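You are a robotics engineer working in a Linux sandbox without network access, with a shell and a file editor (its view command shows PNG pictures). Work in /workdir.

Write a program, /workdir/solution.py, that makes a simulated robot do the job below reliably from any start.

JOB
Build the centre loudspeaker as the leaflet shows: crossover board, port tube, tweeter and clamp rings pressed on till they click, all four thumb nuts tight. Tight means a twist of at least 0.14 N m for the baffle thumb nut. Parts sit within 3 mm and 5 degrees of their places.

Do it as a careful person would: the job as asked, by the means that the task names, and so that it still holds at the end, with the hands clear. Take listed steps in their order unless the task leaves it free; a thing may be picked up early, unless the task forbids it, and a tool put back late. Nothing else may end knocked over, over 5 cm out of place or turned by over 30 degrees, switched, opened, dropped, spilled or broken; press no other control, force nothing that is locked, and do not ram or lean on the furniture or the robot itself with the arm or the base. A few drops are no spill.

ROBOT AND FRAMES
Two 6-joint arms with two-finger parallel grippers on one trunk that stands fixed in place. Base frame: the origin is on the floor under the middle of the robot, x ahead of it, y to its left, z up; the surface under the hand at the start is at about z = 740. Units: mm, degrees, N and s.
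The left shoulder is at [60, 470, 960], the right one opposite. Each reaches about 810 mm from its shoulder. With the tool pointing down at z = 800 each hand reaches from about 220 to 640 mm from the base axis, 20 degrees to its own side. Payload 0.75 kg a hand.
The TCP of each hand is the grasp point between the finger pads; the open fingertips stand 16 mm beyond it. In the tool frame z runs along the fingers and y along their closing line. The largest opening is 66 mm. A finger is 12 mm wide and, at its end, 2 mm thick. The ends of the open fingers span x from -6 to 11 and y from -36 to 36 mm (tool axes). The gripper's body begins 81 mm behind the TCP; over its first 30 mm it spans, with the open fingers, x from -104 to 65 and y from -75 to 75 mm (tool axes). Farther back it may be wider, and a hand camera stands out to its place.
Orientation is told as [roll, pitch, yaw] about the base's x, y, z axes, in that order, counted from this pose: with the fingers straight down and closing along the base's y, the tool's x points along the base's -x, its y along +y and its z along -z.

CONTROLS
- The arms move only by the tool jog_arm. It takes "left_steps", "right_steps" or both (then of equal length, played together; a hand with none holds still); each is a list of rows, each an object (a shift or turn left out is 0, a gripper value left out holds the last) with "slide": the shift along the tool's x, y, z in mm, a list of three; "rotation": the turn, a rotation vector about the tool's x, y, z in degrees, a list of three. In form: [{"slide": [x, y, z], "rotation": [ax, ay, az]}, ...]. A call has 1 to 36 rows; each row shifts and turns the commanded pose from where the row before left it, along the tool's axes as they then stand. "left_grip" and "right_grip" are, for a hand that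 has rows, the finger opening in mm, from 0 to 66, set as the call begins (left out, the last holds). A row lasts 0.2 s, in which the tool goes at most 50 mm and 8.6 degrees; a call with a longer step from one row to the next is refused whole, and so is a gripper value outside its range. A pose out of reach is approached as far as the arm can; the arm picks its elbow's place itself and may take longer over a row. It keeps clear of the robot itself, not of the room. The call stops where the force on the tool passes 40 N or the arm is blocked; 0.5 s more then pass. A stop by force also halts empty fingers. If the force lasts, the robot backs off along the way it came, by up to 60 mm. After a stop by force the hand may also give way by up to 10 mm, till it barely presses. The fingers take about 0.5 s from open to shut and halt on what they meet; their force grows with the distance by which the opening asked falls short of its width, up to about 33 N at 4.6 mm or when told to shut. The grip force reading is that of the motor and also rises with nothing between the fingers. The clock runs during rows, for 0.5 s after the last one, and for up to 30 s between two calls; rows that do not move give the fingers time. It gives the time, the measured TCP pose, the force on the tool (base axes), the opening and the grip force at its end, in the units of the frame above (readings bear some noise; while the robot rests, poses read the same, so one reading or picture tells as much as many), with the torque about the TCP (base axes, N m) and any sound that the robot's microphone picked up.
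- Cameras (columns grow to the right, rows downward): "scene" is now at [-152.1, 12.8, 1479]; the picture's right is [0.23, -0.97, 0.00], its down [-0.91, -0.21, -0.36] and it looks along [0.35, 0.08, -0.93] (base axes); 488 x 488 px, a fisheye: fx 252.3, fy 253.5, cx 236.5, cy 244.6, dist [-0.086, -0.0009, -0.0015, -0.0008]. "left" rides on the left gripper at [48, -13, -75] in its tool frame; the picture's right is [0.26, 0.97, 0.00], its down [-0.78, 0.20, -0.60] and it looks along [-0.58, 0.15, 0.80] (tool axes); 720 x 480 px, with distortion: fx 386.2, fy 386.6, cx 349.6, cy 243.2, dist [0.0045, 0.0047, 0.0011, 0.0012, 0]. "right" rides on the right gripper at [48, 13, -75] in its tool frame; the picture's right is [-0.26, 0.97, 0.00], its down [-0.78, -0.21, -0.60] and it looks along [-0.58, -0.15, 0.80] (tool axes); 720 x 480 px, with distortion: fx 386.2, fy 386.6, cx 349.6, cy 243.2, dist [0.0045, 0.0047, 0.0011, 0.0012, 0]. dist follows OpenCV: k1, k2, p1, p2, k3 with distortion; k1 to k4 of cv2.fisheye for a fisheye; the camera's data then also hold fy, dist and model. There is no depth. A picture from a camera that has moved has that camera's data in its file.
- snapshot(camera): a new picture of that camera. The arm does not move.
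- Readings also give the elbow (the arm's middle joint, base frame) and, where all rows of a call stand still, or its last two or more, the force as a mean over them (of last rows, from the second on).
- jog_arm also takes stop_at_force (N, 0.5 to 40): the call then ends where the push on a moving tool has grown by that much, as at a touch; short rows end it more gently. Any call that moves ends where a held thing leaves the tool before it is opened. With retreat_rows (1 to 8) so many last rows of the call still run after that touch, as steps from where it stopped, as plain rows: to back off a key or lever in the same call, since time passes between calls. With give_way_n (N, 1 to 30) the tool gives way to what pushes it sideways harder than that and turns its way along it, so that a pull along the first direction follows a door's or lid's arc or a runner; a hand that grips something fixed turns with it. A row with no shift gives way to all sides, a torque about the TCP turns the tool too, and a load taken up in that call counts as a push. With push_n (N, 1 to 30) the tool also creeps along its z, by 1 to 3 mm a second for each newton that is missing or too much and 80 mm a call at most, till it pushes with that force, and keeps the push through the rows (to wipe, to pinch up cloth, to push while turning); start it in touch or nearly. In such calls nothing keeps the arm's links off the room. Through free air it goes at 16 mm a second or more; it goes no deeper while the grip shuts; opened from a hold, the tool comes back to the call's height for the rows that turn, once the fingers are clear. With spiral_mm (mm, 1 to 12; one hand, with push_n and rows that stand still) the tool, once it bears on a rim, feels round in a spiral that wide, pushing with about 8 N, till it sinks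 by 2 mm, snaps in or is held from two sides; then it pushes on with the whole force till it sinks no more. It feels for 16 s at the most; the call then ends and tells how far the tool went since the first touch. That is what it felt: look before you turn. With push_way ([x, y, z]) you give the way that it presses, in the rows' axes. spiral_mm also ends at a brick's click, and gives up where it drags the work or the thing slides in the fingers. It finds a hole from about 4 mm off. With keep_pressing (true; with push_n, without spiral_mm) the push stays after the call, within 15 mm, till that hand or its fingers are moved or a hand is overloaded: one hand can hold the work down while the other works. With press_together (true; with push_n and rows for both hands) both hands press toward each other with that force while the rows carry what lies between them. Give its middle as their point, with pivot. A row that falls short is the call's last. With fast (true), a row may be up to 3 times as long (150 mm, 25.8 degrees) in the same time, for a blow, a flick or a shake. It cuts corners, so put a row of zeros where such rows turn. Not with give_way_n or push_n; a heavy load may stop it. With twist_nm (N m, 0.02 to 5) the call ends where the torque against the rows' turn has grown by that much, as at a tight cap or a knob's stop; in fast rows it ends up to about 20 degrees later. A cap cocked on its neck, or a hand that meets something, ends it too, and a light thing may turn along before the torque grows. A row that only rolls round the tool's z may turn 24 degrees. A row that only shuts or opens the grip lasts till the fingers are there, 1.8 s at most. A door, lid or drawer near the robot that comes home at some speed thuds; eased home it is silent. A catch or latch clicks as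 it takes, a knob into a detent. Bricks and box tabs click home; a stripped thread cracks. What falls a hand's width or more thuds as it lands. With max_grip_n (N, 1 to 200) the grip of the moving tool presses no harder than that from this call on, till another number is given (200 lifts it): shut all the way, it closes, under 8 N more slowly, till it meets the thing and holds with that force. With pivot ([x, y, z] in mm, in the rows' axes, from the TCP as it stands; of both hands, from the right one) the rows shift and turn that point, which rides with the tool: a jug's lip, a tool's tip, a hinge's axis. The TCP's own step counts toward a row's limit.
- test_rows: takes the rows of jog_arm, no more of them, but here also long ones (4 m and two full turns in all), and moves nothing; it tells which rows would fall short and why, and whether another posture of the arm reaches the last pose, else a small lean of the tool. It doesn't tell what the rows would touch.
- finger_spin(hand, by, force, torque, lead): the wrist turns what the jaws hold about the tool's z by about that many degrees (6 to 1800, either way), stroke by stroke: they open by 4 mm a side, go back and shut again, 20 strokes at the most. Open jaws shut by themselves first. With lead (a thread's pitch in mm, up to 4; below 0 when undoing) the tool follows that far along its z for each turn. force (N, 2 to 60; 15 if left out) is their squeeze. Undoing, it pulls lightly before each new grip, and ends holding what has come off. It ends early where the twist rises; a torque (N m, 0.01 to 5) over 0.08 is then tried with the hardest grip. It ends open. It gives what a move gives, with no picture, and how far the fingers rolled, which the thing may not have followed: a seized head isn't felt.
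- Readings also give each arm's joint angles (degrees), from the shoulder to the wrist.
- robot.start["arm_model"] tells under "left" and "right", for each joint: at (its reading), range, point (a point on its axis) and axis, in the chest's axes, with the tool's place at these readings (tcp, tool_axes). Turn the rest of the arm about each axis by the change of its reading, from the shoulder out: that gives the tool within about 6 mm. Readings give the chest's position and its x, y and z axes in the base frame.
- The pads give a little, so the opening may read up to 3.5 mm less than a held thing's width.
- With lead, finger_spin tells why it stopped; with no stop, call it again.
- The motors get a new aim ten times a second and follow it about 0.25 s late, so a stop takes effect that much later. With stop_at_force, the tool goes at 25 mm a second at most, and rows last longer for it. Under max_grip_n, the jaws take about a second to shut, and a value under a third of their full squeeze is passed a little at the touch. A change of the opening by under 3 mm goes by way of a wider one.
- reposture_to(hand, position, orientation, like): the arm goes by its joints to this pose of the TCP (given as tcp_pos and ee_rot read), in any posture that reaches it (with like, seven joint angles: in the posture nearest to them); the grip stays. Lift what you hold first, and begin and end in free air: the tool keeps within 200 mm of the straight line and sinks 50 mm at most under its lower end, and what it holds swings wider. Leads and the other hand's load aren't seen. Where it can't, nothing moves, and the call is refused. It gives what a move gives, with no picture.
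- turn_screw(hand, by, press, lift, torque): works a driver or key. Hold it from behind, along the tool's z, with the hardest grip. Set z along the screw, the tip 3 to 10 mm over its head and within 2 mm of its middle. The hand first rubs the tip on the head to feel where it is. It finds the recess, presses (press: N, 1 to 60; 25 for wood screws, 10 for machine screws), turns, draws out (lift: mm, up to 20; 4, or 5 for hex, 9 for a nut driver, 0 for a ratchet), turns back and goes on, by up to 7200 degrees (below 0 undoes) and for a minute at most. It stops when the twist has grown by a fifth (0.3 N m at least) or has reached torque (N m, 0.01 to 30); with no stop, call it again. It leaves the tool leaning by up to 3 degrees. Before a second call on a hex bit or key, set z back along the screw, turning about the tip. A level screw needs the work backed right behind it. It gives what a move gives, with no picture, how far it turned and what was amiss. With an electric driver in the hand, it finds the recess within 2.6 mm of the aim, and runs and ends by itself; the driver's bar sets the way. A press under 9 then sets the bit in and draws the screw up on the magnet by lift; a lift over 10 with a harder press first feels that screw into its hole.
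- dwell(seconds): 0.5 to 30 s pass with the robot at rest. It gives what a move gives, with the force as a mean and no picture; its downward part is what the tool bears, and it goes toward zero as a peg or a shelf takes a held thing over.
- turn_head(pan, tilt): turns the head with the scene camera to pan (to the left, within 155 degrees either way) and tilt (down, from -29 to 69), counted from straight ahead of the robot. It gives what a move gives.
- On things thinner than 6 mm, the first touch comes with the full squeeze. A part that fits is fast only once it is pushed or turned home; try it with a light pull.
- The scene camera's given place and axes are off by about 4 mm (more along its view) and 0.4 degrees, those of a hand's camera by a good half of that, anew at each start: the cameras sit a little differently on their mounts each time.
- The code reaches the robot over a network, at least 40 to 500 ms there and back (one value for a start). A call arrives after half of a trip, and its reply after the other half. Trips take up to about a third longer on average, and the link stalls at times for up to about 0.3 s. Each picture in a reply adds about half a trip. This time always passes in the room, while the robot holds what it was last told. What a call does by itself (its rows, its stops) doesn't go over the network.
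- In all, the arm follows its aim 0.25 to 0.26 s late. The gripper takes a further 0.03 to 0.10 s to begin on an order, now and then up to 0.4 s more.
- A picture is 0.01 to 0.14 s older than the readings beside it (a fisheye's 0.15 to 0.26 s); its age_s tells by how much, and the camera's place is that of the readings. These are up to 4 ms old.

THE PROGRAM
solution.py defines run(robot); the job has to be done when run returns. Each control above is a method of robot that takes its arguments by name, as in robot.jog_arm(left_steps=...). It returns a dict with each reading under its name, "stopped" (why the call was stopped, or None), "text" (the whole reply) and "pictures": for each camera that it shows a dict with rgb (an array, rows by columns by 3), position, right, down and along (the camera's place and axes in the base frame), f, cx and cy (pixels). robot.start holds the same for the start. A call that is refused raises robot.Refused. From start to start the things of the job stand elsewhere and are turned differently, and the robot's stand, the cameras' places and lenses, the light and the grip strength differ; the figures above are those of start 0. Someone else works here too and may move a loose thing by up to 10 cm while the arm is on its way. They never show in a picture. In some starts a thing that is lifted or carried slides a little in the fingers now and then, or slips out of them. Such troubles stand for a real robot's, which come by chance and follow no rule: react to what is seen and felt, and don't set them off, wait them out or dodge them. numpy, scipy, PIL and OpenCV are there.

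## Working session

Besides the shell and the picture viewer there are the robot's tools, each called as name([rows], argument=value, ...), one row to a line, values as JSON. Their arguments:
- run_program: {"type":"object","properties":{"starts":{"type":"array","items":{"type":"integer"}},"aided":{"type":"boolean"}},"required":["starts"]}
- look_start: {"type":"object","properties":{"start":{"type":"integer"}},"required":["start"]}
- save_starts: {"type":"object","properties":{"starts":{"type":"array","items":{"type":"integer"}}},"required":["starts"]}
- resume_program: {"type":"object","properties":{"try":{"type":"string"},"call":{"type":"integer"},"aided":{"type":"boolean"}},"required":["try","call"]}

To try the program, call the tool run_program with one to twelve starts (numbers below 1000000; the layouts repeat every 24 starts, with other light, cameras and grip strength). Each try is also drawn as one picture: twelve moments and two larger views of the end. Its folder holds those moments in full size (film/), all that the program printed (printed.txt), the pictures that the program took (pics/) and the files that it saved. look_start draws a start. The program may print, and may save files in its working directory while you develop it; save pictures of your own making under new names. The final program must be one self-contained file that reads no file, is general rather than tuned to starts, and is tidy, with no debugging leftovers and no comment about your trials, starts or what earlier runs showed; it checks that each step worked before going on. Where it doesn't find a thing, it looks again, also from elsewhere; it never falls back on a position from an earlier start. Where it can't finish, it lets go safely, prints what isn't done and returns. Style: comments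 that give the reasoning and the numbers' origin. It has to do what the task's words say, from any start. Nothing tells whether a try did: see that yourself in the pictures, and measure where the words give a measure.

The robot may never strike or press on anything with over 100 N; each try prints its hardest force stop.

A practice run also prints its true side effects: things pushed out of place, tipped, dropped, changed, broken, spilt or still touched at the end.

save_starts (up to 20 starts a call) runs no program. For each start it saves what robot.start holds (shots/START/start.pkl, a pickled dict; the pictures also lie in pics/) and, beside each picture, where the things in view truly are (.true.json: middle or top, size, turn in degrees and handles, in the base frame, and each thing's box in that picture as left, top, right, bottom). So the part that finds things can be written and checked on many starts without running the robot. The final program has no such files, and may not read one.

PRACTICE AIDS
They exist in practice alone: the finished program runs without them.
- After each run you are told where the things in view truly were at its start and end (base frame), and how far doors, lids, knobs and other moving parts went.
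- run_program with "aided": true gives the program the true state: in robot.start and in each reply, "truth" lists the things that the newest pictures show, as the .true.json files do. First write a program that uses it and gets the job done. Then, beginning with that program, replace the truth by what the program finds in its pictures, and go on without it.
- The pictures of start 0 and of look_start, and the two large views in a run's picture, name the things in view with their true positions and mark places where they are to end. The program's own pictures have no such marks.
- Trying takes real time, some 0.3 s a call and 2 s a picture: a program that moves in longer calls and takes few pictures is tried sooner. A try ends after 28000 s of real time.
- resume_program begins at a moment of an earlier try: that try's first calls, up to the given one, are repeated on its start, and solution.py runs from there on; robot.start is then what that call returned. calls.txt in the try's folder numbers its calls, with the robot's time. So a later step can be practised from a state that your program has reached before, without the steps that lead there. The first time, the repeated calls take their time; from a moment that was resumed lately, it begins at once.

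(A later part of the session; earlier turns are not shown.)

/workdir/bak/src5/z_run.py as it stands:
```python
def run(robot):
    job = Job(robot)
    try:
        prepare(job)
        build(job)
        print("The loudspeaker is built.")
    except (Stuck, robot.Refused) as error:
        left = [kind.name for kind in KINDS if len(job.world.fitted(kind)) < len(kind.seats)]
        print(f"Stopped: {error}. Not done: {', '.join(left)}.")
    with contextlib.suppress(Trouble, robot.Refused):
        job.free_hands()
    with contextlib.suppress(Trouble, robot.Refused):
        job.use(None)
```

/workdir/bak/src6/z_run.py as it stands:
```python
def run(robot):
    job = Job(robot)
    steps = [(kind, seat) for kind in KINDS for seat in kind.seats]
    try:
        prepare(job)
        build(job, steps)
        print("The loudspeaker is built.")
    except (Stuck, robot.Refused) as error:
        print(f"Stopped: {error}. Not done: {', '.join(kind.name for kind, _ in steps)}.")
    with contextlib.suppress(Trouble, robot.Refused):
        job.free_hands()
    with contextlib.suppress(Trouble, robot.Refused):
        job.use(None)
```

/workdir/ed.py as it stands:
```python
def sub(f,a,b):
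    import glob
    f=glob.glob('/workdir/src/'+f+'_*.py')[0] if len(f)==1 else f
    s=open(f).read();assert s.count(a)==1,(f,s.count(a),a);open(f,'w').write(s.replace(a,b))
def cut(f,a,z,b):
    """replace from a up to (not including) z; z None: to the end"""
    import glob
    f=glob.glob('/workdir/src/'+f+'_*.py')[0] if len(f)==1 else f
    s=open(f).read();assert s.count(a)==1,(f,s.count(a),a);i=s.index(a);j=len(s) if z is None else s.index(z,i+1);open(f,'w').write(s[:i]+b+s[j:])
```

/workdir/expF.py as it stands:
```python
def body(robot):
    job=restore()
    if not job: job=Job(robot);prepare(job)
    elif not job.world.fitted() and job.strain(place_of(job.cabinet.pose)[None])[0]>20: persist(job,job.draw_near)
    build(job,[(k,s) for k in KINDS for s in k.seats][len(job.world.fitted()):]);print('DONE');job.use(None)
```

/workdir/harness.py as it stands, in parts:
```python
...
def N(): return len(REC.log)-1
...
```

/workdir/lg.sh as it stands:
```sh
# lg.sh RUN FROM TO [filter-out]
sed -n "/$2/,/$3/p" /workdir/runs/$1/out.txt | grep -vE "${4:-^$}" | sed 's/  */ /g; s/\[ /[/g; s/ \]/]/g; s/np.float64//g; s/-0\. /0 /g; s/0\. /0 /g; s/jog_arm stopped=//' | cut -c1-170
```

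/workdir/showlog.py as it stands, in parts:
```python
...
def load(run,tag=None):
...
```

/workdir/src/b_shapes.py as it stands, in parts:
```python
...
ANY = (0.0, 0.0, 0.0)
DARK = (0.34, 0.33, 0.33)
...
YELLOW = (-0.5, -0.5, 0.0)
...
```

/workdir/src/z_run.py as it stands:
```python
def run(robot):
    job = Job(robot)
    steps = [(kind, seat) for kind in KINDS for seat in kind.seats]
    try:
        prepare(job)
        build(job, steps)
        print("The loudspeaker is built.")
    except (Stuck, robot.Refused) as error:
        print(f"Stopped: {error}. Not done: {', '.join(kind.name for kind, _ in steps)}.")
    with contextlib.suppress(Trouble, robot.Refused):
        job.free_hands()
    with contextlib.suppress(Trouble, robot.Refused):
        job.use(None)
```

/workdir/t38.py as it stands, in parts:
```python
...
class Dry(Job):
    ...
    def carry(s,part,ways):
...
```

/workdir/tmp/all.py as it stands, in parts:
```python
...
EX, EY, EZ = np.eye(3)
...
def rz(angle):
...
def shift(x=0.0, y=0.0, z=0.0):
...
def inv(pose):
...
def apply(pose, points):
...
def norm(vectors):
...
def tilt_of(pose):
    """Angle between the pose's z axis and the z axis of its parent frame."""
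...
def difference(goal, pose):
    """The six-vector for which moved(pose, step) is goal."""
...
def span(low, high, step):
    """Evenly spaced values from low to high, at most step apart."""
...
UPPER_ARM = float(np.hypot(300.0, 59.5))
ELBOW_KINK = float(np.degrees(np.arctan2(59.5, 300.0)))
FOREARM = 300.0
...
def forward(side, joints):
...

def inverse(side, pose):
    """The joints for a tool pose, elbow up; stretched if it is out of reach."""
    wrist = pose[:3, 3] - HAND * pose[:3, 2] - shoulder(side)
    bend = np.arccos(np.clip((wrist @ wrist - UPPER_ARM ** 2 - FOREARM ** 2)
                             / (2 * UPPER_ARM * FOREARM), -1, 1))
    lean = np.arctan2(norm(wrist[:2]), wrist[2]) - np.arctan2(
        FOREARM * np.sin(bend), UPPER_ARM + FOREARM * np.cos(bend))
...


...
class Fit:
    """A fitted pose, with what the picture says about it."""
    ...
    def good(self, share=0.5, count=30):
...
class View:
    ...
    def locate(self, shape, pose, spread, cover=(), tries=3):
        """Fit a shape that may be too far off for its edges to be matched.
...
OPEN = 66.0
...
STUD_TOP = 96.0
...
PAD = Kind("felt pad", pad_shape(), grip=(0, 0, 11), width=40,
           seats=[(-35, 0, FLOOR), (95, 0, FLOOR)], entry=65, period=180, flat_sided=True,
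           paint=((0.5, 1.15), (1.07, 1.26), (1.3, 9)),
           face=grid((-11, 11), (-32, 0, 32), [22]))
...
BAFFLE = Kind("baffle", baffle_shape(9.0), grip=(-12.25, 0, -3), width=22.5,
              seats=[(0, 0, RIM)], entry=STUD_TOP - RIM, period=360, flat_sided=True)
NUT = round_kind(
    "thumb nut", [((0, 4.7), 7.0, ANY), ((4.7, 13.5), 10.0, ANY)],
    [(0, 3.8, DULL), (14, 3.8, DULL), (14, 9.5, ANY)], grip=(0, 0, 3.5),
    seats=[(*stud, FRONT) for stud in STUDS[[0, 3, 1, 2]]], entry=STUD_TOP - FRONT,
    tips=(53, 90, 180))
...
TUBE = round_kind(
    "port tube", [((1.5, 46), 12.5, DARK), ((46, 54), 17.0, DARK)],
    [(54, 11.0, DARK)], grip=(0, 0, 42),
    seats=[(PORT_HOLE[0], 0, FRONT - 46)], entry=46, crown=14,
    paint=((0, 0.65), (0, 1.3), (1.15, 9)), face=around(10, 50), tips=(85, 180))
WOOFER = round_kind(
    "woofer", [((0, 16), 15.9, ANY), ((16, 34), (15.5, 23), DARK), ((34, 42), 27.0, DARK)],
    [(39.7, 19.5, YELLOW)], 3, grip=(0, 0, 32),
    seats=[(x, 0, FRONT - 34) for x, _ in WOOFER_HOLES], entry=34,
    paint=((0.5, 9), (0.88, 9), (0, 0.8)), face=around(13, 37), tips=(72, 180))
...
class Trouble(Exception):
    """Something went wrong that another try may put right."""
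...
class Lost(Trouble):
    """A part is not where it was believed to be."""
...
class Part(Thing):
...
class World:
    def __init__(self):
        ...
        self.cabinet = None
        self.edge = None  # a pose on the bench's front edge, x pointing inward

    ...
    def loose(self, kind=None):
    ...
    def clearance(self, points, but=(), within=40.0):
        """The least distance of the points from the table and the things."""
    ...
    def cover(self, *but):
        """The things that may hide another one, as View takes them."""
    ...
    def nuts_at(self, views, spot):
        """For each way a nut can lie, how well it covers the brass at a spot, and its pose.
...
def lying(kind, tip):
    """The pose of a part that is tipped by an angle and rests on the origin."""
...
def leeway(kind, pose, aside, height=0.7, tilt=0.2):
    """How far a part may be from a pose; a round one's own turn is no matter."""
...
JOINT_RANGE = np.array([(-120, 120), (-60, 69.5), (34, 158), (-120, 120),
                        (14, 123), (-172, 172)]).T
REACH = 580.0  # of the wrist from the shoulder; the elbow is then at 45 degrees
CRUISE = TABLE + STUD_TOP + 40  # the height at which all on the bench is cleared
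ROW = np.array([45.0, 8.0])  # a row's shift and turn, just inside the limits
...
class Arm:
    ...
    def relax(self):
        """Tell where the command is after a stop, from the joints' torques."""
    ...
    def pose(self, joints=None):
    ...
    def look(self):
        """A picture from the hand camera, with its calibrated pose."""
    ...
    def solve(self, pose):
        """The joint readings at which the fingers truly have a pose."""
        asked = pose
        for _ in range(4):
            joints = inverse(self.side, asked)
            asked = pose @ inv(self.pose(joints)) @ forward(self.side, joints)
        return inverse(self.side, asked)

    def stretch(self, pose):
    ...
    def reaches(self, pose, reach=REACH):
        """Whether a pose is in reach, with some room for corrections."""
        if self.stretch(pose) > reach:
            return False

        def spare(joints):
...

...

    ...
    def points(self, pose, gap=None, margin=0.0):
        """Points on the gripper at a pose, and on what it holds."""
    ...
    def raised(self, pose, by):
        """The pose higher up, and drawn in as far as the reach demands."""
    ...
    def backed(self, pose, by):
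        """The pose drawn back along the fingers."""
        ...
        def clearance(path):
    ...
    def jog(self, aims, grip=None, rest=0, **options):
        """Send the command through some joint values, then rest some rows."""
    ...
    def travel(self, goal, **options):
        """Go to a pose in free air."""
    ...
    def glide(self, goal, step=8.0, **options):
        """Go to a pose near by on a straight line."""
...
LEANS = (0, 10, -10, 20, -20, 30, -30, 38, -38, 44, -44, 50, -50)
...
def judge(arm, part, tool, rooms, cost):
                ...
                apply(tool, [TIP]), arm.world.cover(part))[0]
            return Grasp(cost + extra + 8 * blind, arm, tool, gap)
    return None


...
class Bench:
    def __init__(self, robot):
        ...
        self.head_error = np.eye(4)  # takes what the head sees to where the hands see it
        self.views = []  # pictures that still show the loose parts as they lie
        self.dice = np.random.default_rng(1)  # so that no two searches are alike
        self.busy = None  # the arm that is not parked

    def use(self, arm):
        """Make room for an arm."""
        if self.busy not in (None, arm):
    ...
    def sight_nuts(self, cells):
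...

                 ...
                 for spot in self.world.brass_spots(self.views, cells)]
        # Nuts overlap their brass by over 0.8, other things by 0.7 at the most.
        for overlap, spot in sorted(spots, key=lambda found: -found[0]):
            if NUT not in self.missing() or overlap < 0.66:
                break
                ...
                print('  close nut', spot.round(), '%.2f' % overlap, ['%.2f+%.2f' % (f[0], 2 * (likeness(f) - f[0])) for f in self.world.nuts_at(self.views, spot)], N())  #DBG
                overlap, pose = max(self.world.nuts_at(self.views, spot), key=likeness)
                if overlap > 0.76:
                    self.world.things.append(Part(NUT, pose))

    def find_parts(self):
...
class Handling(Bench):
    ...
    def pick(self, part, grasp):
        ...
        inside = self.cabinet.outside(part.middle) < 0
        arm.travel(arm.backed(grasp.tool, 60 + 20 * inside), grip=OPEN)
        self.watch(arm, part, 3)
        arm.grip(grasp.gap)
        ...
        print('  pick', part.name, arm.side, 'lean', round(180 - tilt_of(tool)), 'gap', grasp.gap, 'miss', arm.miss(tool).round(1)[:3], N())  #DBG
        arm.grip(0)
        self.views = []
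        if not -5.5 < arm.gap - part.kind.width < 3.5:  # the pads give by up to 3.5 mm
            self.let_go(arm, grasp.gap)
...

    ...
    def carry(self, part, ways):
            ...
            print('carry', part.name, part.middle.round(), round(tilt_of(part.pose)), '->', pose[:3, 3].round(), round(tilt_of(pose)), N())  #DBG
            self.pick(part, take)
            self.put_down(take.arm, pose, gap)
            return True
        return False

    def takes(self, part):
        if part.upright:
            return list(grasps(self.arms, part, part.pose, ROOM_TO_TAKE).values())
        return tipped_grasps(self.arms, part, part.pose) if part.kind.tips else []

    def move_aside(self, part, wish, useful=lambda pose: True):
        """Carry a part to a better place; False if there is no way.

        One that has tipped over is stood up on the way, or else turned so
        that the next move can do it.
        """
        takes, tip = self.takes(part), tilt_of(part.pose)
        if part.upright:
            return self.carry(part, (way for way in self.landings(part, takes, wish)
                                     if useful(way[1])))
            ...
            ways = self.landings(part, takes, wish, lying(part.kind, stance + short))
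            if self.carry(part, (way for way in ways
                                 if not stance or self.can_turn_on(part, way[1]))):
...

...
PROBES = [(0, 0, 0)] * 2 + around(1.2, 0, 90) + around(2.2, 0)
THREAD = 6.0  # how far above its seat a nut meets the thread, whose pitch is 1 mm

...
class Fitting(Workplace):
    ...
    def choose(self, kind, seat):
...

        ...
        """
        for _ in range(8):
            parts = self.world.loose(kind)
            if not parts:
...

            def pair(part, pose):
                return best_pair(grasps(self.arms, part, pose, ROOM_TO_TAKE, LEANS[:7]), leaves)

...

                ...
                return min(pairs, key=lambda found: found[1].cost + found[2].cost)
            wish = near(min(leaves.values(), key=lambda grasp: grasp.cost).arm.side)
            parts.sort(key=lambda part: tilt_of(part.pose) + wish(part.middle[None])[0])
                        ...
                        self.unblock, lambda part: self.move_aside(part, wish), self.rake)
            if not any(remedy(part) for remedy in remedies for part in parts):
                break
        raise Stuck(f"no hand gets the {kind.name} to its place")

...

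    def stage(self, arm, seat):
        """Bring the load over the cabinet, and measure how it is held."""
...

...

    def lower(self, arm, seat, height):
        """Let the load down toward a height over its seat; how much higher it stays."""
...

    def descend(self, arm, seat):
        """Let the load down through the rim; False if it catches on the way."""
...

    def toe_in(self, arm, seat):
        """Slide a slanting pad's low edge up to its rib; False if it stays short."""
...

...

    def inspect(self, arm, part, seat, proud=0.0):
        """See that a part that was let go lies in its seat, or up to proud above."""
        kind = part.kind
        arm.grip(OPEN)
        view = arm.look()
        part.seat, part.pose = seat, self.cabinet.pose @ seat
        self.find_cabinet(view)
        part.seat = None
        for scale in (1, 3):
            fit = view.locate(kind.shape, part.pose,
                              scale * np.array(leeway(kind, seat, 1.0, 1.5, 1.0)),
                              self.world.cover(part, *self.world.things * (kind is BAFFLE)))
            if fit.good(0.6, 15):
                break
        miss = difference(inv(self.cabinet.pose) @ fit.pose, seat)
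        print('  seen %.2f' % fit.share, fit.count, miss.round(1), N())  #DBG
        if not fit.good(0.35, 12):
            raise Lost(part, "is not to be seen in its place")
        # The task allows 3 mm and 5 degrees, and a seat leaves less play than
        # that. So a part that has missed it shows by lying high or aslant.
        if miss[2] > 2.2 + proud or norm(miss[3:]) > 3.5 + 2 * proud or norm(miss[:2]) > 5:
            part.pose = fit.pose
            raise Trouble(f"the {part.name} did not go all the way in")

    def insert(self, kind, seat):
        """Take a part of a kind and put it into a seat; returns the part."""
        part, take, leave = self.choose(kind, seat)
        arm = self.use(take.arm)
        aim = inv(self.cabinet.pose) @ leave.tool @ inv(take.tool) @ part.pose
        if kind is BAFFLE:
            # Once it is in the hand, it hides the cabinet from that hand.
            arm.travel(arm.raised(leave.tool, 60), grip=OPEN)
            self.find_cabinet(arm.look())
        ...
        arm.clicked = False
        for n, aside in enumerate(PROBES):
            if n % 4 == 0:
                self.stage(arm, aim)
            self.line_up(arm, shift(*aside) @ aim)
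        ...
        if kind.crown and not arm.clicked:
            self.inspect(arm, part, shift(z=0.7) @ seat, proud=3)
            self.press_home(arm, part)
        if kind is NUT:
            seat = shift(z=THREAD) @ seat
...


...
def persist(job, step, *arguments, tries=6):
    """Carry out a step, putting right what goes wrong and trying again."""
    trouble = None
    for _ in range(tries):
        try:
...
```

```bash
cd /workdir; cat > e4.py <<'EOF'
from ed import *
# 1 nuts
sub('k','''        # Nuts overlap their brass by over 0.8, other things by 0.7 at the most.
''','')
sub('k','overlap < 0.66','overlap < 0.62')
sub('k','''                overlap, pose = max(self.world.nuts_at(self.views, spot), key=likeness)
                if overlap > 0.76:
                    self.world.things.append(Part(NUT, pose))
''','''                best = max(self.world.nuts_at(self.views, spot), key=likeness)
                # From near by, a nut's likeness is over 1.2 and a brass plug's 1.05.
                if likeness(best) > 1.12:
                    self.world.things.append(Part(NUT, best[1]))
''')
# 2 woofer, 3 tube
sub('f','''((34, 42), 27.0, DARK)],
    [(39.7, 19.5, YELLOW)], 3, grip=(0, 0, 32),
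    seats=''','''((34, 42), 27.0, ANY)],
    [(42, 23.45, DARK), (39.7, 19.5, YELLOW), (34.7, 6.9, np.negative(YELLOW))], 7.5,
    grip=(0, 0, 32), seats=''')
sub('f','FRONT - 46)], entry=46','FRONT - 45)], entry=45')
# 4 body, 5 clip
sub('c','''def inverse(side, pose):
    """The joints for a tool pose, elbow up; stretched if it is out of reach."""''','''def inverse(side, pose, elbow=ELBOW_KINK):
    """The joints for a tool pose, or as near it as the least elbow angle allows."""''')
sub('c','''/ (2 * UPPER_ARM * FOREARM), -1, 1))''','''/ (2 * UPPER_ARM * FOREARM),
                             -1, np.cos(np.radians(elbow - ELBOW_KINK))))''')
sub('i','''        asked = pose
        for _ in range(4):
            joints = inverse(self.side, asked)
            asked = pose @ inv(self.pose(joints)) @ forward(self.side, joints)
        return inverse(self.side, asked)
''','''        asked = pose
        for _ in range(5):
            joints = inverse(self.side, asked, JOINT_RANGE[0, 2] + 2)
            asked = pose @ inv(self.pose(joints)) @ forward(self.side, joints)
        return joints
''')
sub('i','''        if self.stretch(pose) > reach:
            return False
''','''        if self.stretch(pose) > reach or (pose[0, 3] < TRUNK[0] + 135 and (
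                self.points(pose, 40)[:, ::2] < TRUNK).all(1).any()):
            return False
''')
sub('i','''CRUISE =''','''TRUNK = 195.0, 845.0  # x and z of the corner of the robot's body, plus 30 mm
CRUISE =''')
sub('h','''        self.edge = None''','''        self.tried = []  # the tool poses used in the present step
        self.edge = None''')
sub('j','''            return Grasp(cost + extra + 8 * blind, arm, tool, gap)''','''            # A step that has to be done again is better done in another way.
            repeats = sum(norm(difference(tool, other)) < 25 for other in arm.world.tried)
            return Grasp(cost + extra + 8 * blind + 4 * repeats, arm, tool, gap)''')
sub('l','''        arm.travel(arm.backed(grasp.tool, 60 + 20 * inside), grip=OPEN)
''','''        self.world.tried.append(grasp.tool)
        arm.travel(arm.backed(grasp.tool, 60 + 20 * inside), grip=OPEN)
''')
sub('l','''        arm.grip(0)
        self.views = []
        if not -5.5''','''        self.views = []
        if norm(arm.miss(tool)[:3]) > 4:
            self.let_go(arm, grasp.gap)
            raise Trouble(f"the fingers do not get round the {part.name}")
        arm.grip(0)
        if not -5.5''')
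sub('o','''    trouble = None
''','''    trouble, job.world.tried = None, []
''')
sub('n','''        for _ in range(8):
            parts = self.world.loose(kind)''','''        for attempt in range(9):
            parts = self.world.loose(kind)''')
sub('n','''
            def pair(part, pose):''','''            # A hand at the end of its reach cannot make good a slip, so such
            # grasps are kept for when moving the part has not helped.
            best = min(leaves.values(), key=lambda grasp: grasp.cost)
            leaves = {key: grasp for key, grasp in leaves.items()
                      if grasp.cost < best.cost + 5 + attempt ** 2}

            def pair(part, pose):''')
sub('n','''near(min(leaves.values(), key=lambda grasp: grasp.cost).arm.side)''','near(best.arm.side)')
sub('n','''            if not any(remedy(part) for remedy in remedies for part in parts):
                break
''','''            if not any(remedy(part) for remedy in remedies for part in parts) and attempt > 3:
                break
''')
cut('n','    def stage(','    def lower(','''    def look_at_both(self, arm, seat, fresh=False):
        """Measure the load and the cabinet, and see that they can be brought together."""
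        part = arm.load
        self.find_cabinet(self.check_hold(arm, fresh))
        tool = self.over(arm, seat, 7)
        if (not arm.reaches(tool, REACH + 10)
                or self.world.clearance(arm.points(tool, arm.gap), (part,)) < -2):
            raise Trouble(f"the {part.name} has turned too far in the fingers")

    def stage(self, arm, seat):
        """Bring the load over the cabinet, and measure how it is held."""
        kind = arm.load.kind
        height = max(kind.entry + 22, STUD_TOP + 15 - seat[2, 3])
        # A little toward the camera, the dark hole is not behind the part's end.
        arm.travel(arm.raised(self.over(arm, seat, height) @ shift(15 * (kind is TUBE)), 0))
        self.look_at_both(arm, seat, fresh=True)

    def line_up(self, arm, seat):
        """Bring the load to just over the rim of its seat."""
        entry = arm.load.kind.entry
        arm.glide(self.over(arm, seat, entry + 9), 5)
        self.look_at_both(arm, seat)
        for height in (6, 4, 3, 2.5, 2.5):
            arm.glide(self.over(arm, seat, entry + height))
            if height < 5 and norm(self.offset(arm, seat)[:2]) < 0.7:
                break
        print('  over', height, self.offset(arm, seat).round(1))  #DBG

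''')
cut('n','    def descend(','    def toe_in(','''    def feel(self, arm, seat):
        """Let a load that has caught on a rim feel for its way; True if it sinks."""
        before = self.offset(arm, seat)[2]
        reply = arm.jog([], rest=2, push_n=6, spiral_mm=4,
                        push_way=list(-forward(arm.side, arm.joints)[2, :3]))
        arm.relax()
        print('  feel', round(before, 1), self.offset(arm, seat).round(1), arm.force.round(), N(), re.sub(r'(?s)time:.*', '', reply['text'])[:300])  #DBG
        return self.offset(arm, seat)[2] < before - 2

    def descend(self, arm, seat):
        """Let the load down through the rim; False if it stays caught on the way."""
        kind = arm.load.kind
        rest = THREAD - 0.5 if kind is NUT else drop(kind)
        heights = span(kind.entry - 7, rest + 7, 18) if kind.entry > rest + 14 else ()
        for height, lag in [(height, 3.5) for height in heights] + [(rest - 1.5, 4.5)]:
            if self.offset(arm, seat)[2] > height + lag and self.lower(arm, seat, height) > lag:
                self.feel(arm, seat)
                if self.offset(arm, seat)[2] > height + lag:
                    return False
        return kind is not PAD or self.toe_in(arm, seat)

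''')
cut('n','    def inspect(','    def insert(','''    def inspect(self, arm, part, seat, proud=0.0):
        """See that a part that was let go lies in its seat, or up to proud above."""
        def views():
            yield arm.look()
            yield from self.look_closely(apply(part.pose, EZ * kind.top), min(kind.size, 90), 3)

        kind, best = part.kind, Fit(part.pose)
        arm.grip(OPEN)
        for view in views():
            part.seat, part.pose = seat, self.cabinet.pose @ seat
            try:
                self.find_cabinet(view)
            finally:
                part.seat = None
            for scale in (1, 3):
                fit = view.locate(kind.shape, part.pose,
                                  scale * np.array(leeway(kind, seat, 1.0, 1.5, 1.0)),
                                  self.world.cover(part, *self.world.things * (kind is BAFFLE)))
                miss = difference(inv(self.cabinet.pose) @ fit.pose, seat)
                print('  seen %.2f' % fit.share, fit.count, miss.round(1), N())  #DBG
                # The task allows 3 mm and 5 degrees, and a seat leaves less play than
                # that. So a part that has missed it shows by lying high or aslant.
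                if (fit.good(max(best.share - 0.05, 0.45), 12) and miss[2] < 2.2 + proud
                        and norm(miss[3:]) < 3.5 + 2 * proud and norm(miss[:2]) < 5):
                    return
                best = fit if fit.good(best.share, 12) else best
        if not best.good(0.45, 12):
            raise Lost(part, "is not to be seen in its place")
        part.pose = best.pose
        raise Trouble(f"the {part.name} did not go all the way in")

''')
sub('n','''        self.pick(part, take)
        arm.clicked = False
''','''        self.pick(part, take)
        self.world.tried.append(leave.tool)
        arm.clicked = False
''')
sub('n','''        for n, aside in enumerate(PROBES):
''','''        for n, aside in enumerate(PROBES):
            if n == 0 and FORCED and kind not in (PAD,): aside = apply(rz(self.dice.uniform(0, 360)), EX * FORCED);print('  forced', aside)  #DBG
''')
sub('n','''THREAD = 6.0''','''FORCED = 0  #DBG
THREAD = 6.0''')
sub('n','''            self.inspect(arm, part, shift(z=0.7) @ seat, proud=3)
            self.press_home(arm, part)
''','''            above = arm.pose()
            self.inspect(arm, part, shift(z=0.7) @ seat, proud=3)
            if norm(arm.miss(above)) > 5:
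                self.use(arm).travel(above)
            self.press_home(arm, part)
''')
EOF
python3 e4.py; python3 build.py final; grep -n "def drum" -A28 src/b_shapes.py; sh lg.sh 021_start2 "STEP window" "STEP felt" "cab "| head -70
```

```text
84:    def drum(self, zs, radii, colour=ANY, centre=(0, 0)):
85-        """A round solid whose whole silhouette is made of edges."""
86-        self.cone(centre, zs, radii, colour)
87-        for z, radius, facing in zip(zs, np.broadcast_to(radii, 2), (-1, 1)):
88-            self.circle((*centre, z), radius, colour, facing=facing)
89-
90-    def distance(self, points):
91-        """How far each point is from the nearest solid; below 0 inside one."""
92-        nearest = np.full(len(points), np.inf)
93-        excesses = [np.maximum(low - points, points - high)
94-                    for low, high in self.boxes]
95-        for centre, zs, radii in self.cones:
96-            z = points[:, 2]
97-            excesses.append(np.c_[
98-                norm(points[:, :2] - centre) - np.interp(z, zs, radii),
99-                np.maximum(zs[0] - z, z - zs[1])])
100-        for excess in excesses:
101-            nearest = np.minimum(nearest, norm(np.maximum(excess, 0))
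102-                                 + np.minimum(excess.max(1), 0))
103-        return nearest
104-
105-    @functools.cached_property
106-    def bounds(self):
107-        """The lowest and the highest corner of a box round the solids."""
108-        corners = np.vstack(self.boxes + [
109-            [np.r_[centre - max(radii), zs[0]], np.r_[centre + max(radii), zs[1]]]
110-            for centre, zs, radii in self.cones])
111-        return corners.min(0), corners.max(0)
112-
STEP window brace 213
 watch 0.89 143 [1.6 -0.7 0.1 -0.9] 215
 watch 0.89 143 [-0.1 0 0 -0.1] 218
 pick window brace left lean 0 gap 30 miss [1.3 -0.3 2.] 222
 hold 0.51 0.79 59 gap 6.9 [3.7 -1.6 -1.2 1.1 1.5 -0.3] 225
 hold 0.55 0.74 53 gap 6.9 [-0.3 0.9 -0.1 -0.8 -1.8 0.4] 227
 hold 0.79 0.79 57 gap 6.9 229
 over 3 [0.3 -0.2 68.8 0 -0.1 -0.]
 lower 58.0 [0.3 -0.2 61.6 0 0 0.] [-1. -1. 10.] 233
 hold 0.81 0.81 58 gap 6.9 236
 over 2.5 [-0.2 -0.6 66.5 -0.3 0.1 0.]
 lower 58.0 [0.6 -0.1 61.8 -0.1 -0.1 -0.] [0 -2. 10.] 241
 hold 0.79 0.79 57 gap 6.9 244
 over 2.5 [0.4 0.5 66.9 -0.1 -0.2 -0.]
 lower 58.0 [0.8 1. 63.2 0.2 -0.1 0.3] [0 -1. 9.] 249
 hold 0.79 0.79 57 gap 6.9 252
 over 2.5 [-0.1 0.5 66.2 0 0 -0.1]
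 lower 58.0 [1.1 1.2 63.5 0.4 -0.3 -0.] [0 -2. 11.] 257
 hold 0.79 0.83 58 gap 6.9 [-0.8 -0.2 -0.1 0.2 -1.1 -0.1] 260
 hold 0.87 0.87 61 gap 6.9 262
 over 4 [0.6 0 69.6 0 -0.2 0.1]
 lower 58.0 [0.8 0 62.4 0.1 -0.1 0.2] [1. -2. 10.] 265
 hold 0.87 0.87 61 gap 6.9 268
 over 3 [0.2 0.1 66.4 -0.2 0.1 0.1]
 lower 58.0 [1. 0.2 61.5 -0.1 0 -0.] [1. -2. 9.] 272
 hold 0.86 0.86 60 gap 6.9 275
 over 4 [0 0.2 71.4 0.1 0 -0.1]
 lower 58.0 [0.7 -0.2 62.3 -0.1 -0.1 -0.] [-2. 2. 8.] 278
 hold 0.84 0.84 59 gap 6.9 281
 over 2.5 [-0.2 -0.4 66.4 -0.2 0 -0.1]
 lower 58.0 [0.7 0.5 64.7 0.1 -0.2 -0.] [0 -2. 11.] 287
 hold 0.81 0.83 57 gap 6.9 [-0.3 0 0.1 0 -0.3 0.] 290
 hold 0.83 0.83 57 gap 6.9 292
 over 3 [-0.2 -0.1 67.1 -0.2 0.1 -0.2]
 lower 58.0 [1.8 -1.2 61.8 0.1 -0.2 -0.2] [0 -2. 10.] 296
 hold 0.81 0.81 56 gap 6.9 299
 over 3 [0.2 0.1 68.6 0.1 0.1 0.1]
 lower 58.0 [1.7 -0.3 61.3 0.1 -0.3 0.] [0 -1. 9.] 303
 lower 41.0 [3.6 4.5 56.6 1.3 -0.9 0.1] [4. -5. 22.] 304
 hold 0.38 0.75 54 gap 6.7 [1.5 0.2 0.4 0 2.9 0.1] 307
 over 4 [0.1 0.3 69.8 0 0.1 -0.2]
 lower 58.0 [1.7 1.7 59.9 0.3 -0.2 0.] [2. -2. 6.] 310
 lower 41.0 [1. 1.2 41.5 0.1 -0.2 -0.1] [3. -2. 4.] 311
 lower 24.0 [0.7 1.2 24.9 0.2 -0.3 0.] [3. -3. 5.] 312
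 lower 7.0 [0.4 1.2 8.1 0.3 -0.2 0.1] [3. -3. 4.] 313
 lower -1.5 [0.6 1.1 -0.7 0.1 -0.2 0.3] [1. -1. 7.] 314
 seen 0.79 111 [-0.7 0.5 -1.3 -0.1 0.2 0.2] 318
 TRUE brace [([-75.6, 0.5, 41.0], [9.0, 73.0], 0, -180)]
== checkpoint brace1 call 318 real 578
STEP felt pad 318
```

```bash
cd /workdir; cat > e4.py <<'EOF'
from ed import *
sub('n','span(kind.entry - 7, rest + 7, 18) if kind.entry > rest + 14','span(kind.entry - 9, rest + 7, 18) if kind.entry > rest + 16')
cut('l','''        takes, tip = self.takes(part), tilt_of(part.pose)''','''            if self.carry(part, (way for way in ways''','''        if part.upright:
            return self.carry(part, (way for way in self.landings(part, self.takes(part), wish)
                                     if useful(way[1])))
        # Let go within 12 degrees of a stance, a part falls into it by itself.
        # One that is upside down can be tipped toward any side.
        tip = tilt_of(part.pose)
        for stance, short, spin in itertools.product((0, *part.kind.tips), (0, 12),
                                                     [30] * 12 if tip > 160 else [0]):
            if not -5 < tip - stance - short < 2 * max(LEANS):
                continue
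            part.pose = part.pose @ rz(spin)
            ways = self.landings(part, self.takes(part), wish, lying(part.kind, stance + short))
''')
EOF
python3 e4.py; cat t38.py; cat dev.py | head -50
```

```text
"""dry planning on all layouts"""
import sys,dev,builtins,time
from dev import *
from t25 import make
G=Job.__init__.__globals__;G['N']=lambda:0
class Dry(Job):
    def pick(s,part,g): s.ev.append('%s%d'%(g.arm.side[0],round(180-tilt_of(g.tool))))
    def carry(s,part,ways):
        for take,pose,gap in ways:
            s.ev.append('[%s %s%d%s]'%(part.name.split()[-1],take.arm.side[0],round(180-tilt_of(take.tool)),'' if part.upright else ' %d>%d'%(tilt_of(part.pose),round(tilt_of(pose)))));part.pose=pose;return True
        return False
    def slide(s,path): a,t,n=s.wall_grasp(path);s.cabinet.pose=pose_of(path[n-1]);s.ev.append('slide')
    def measure_cabinet(s): pass
    def watch(s,*a): pass
    def find_again(s,p): s.ev.append('RAKE')
    def use(s,a): return a
def go(st):
    b=make(st,Dry);b.ev=[];b.world.cabinet=b.cabinet;t0=time.time()
    for a in b.arms: a.travel=a.glide=a.creep=lambda *x,**k:None
    try: b.draw_near()
    except Trouble as e: b.ev.append('!!'+str(e))
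    b.ev.append('s%.0f'%b.strain(place_of(b.cabinet.pose)[None])[0])
    for K in KINDS:
        for seat in K.seats[:len(b.world.parts(K))]:
            try: part,take,leave=b.choose(K,seat)
            except Stuck as e: b.ev.append('!!!%s %s'%(e,[p.middle.round()[:2].tolist() for p in b.world.loose(K)]));continue
            aim=inv(b.cabinet.pose)@leave.tool@inv(take.tool)@part.pose
            b.ev.append(K.name.split()[-1][:3]+('/%d'%round(tilt_of(aim)) if K is PAD else '')+':%s%d'%(take.arm.side[0],round(180-tilt_of(take.tool))));part.seat=seat;part.pose=b.cabinet.pose@seat
    return '%d %s %.0fs'%(st,' '.join(e for e in b.ev[b.ev.index('slide')+1 if 'slide' in b.ev else 0:] if ':' not in e),time.time()-t0)
if __name__=='__main__':
    G['print']=lambda *a,**k:None
    from multiprocessing import Pool
    for l in Pool(2).imap(go,[int(a) for a in sys.argv[1:]] or range(24)): builtins.print(l,flush=True)
import glob,pickle,sys,time,json
_src=''.join(open(f).read() for f in sorted(glob.glob('/workdir/src/[a-y]_*.py')))
N=lambda:0
open('/workdir/tmp/all.py','w').write(_src)
exec(compile(_src,'/workdir/tmp/all.py','exec'))
np.set_printoptions(suppress=True,linewidth=200,precision=2)
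from montage import montage
def loadlog(run,tag=None):
    L=pickle.load(open(f'/workdir/runs/{run}/log.pkl','rb'))
    return [(i,r) for i,r in enumerate(L) if 'tag' in r and (tag is None or r['tag'] in tag.split(','))]
def darkmask(v):
    d=(v.smooth.max(2)<75).astype(np.uint8)
    d=cv2.morphologyEx(d,cv2.MORPH_OPEN,np.ones((7,7)))
    n,lab,st,_=cv2.connectedComponentsWithStats(d)
    m=np.isin(lab,[i for i in range(1,n) if st[i,4]>15000])
    v.free=cv2.dilate(m.astype(np.uint8),np.ones((11,11)))==0
def draw(v,items,img=None,k=1):
    img=cv2.resize(v.rgb[:,:,::-1],None,fx=k,fy=k,interpolation=cv2.INTER_CUBIC) if img is None else img
    for n,(shape,pose) in enumerate(items):
        rows=v.visible(shape,pose)
        px=v.project(apply(pose,rows[:,:3]))
        for p in px[v.sees(px)]: cv2.circle(img,tuple((((p+.5)*k-.5)*16).astype(int).tolist()),14,[(255,255,0),(255,0,255),(0,255,0),(0,0,255)][n%4],-1,cv2.LINE_AA,4)
    return img
def truecab(T):
    t=[t for t in T if 'cabinet' in t['name']][0]
    return flat_pose(*t['centre'][:2],740,t['yaw'])@shift(6,0,0)
def bundle(make,dims,views,poses,free=None,rounds=(4,3,2,2),spread=(20,20,20,10,10,10),each=None):
    """fit the dims of a shape and its pose in each view"""
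    free=free or list(dims); dims=dict(dims); poses=list(poses); pri=list(poses)
    for reach in rounds:
        sh=make(**dims); alt=[make(**{**dims,k:dims[k]+0.001}) for k in free]
        H=np.eye(len(free))*0.05;b=np.zeros(len(free));sq=[]
        for i,v in enumerate(views):
            poses[i]=v.fit(sh,poses[i],spread,reaches=(reach,reach),prior=pri[i]).pose;P=poses[i]
            eye=apply(inv(P),v.camera[:3,3])
            def allrows(s):
                h=s.hides; s.hides=lambda p,e:np.zeros(len(p),bool); r=s.edges(eye); s.hides=h; return r
            rows=allrows(sh); keep=~sh.hides(rows[:,:3],eye)
            px,n=v.outline(rows,P); keep&=v.sees(px)
            if keep.sum()<20: continue
            off,w=v.match(px[keep],n[keep],rows[keep,9:12],reach); sq+=list(off[w>.2]); w=w/(1+(off/(0.4*reach))**2)
            A=[]
            for a in alt:
                r2=allrows(a)
                A.append(((v.project(apply(P,r2[:,:3]))-px)*n).sum(1)[keep]/0.001 if len(r2)==len(rows) else np.zeros(keep.sum()))
            A=np.array(A).T
            B=np.array([((v.project(apply(moved(P,e*0.01),rows[:,:3]))-px)*n).sum(1)[keep]/0.01 for e in np.eye(6)]).T
            Bi=np.linalg.inv(B.T@(B*w[:,None])+np.diag(1/np.square(spread)));AB=A.T@(B*w[:,None])
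            H+=A.T@(A*w[:,None])-AB@Bi@AB.T;b+=A.T@(w*off)-AB@Bi@(B.T@(w*off)+difference(pri[i],P)/np.square(spread))
        d=np.linalg.solve(H,b)
```

```bash
cd /workdir; export OMP_NUM_THREADS=1; sed -i 's/    def measure_cabinet(s): pass/    def measure_cabinet(s): pass\n    def recheck(s,p): pass/' t38.py; time python3 t38.py 2>&1 | cut -c1-330
```

```text
0 s15 [board l50] [nut r20] [nut r10] [tweeter r44] [tube r10] [ring r38] [ring l50] 23s
1 s0 [nut r10] [tube r0] [woofer r44] 12s
2 s0 [board l30] [nut r0] [nut r0] [tube l38] [woofer r30] 18s
3 s0 [board l20] [nut r0] [nut r0] [tube r0] [woofer r30] [ring r44] 17s
4 s0 [nut r30] [tube r0] [woofer l38] [woofer r10] [ring r44] 13s
5 s0 [nut r0] [nut r20] [tweeter r38] [woofer r38] [ring r38] 14s
6 s0 [board l30] [nut r0] [nut r44] [tweeter r50] [ring r50] 15s
7 s0 [tweeter r0] [woofer r38] [woofer r10] [ring r0] 13s
8 s0 RAKE [nut r0] [nut r38 90>0] [nut r44 180>90] [nut r38 90>0] [tube r0] [ring r30] 15s
9 s0 [pad l30] [nut r0] [nut r0] [tube r0] [woofer r38] 14s
10 s0 [pad l30] [nut r0] [nut r0] [tube r0] [woofer r30] [ring r44] 15s
11 s1 [nut r38] [nut r0] [nut r0] [tweeter r0] [tube r0] [woofer r10] [woofer r20] [ring r0] 12s
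12 s0 RAKE [nut r10] [nut r44 90>0] [tube r0] 10s
13 s1 [pad l30] [nut r30] [nut r30 90>12] [tube r30] [ring r30] 12s
14 s0 [pad l20] [nut r0] [nut r10] [nut r20 52>0] [tube r10] 13s
15 s0 [tube r0] [woofer r20] [ring r38] 11s
16 s0 [nut r0] [tube r0] [woofer r20] [woofer r38] [ring r44] 15s
17 s1 [nut l38] [nut r20] [tweeter r38] [woofer r10] [woofer r30] [ring l44] 11s
18 s2 [board l38] [nut r0] [nut r10] [tube r20] [woofer r44] [ring r50] [ring r44] [ring r44] 24s
19 s0 [nut l44] [nut r10] [tweeter r50] [tube r30] [ring r30] 14s
20 s0 [nut r20] [tube r0] 9s
21 s0 [nut r0] [tweeter l50] [tube r38] [woofer l38] [ring r30] 15s
22 s1 [board l50] [nut r0] [tube r0] [woofer r38] [ring r50] 15s
23 s0 [pad l20] [pad r30] [nut r0] [tube r0] [ring r38] 12s
real	2m56.617s
user	5m32.882s
sys	0m5.345s
```

```bash
cd /workdir; (echo "FORCED=2"; cat expF.py) > expG.py; python3 build.py expG.py
```

```text
(no output)
```

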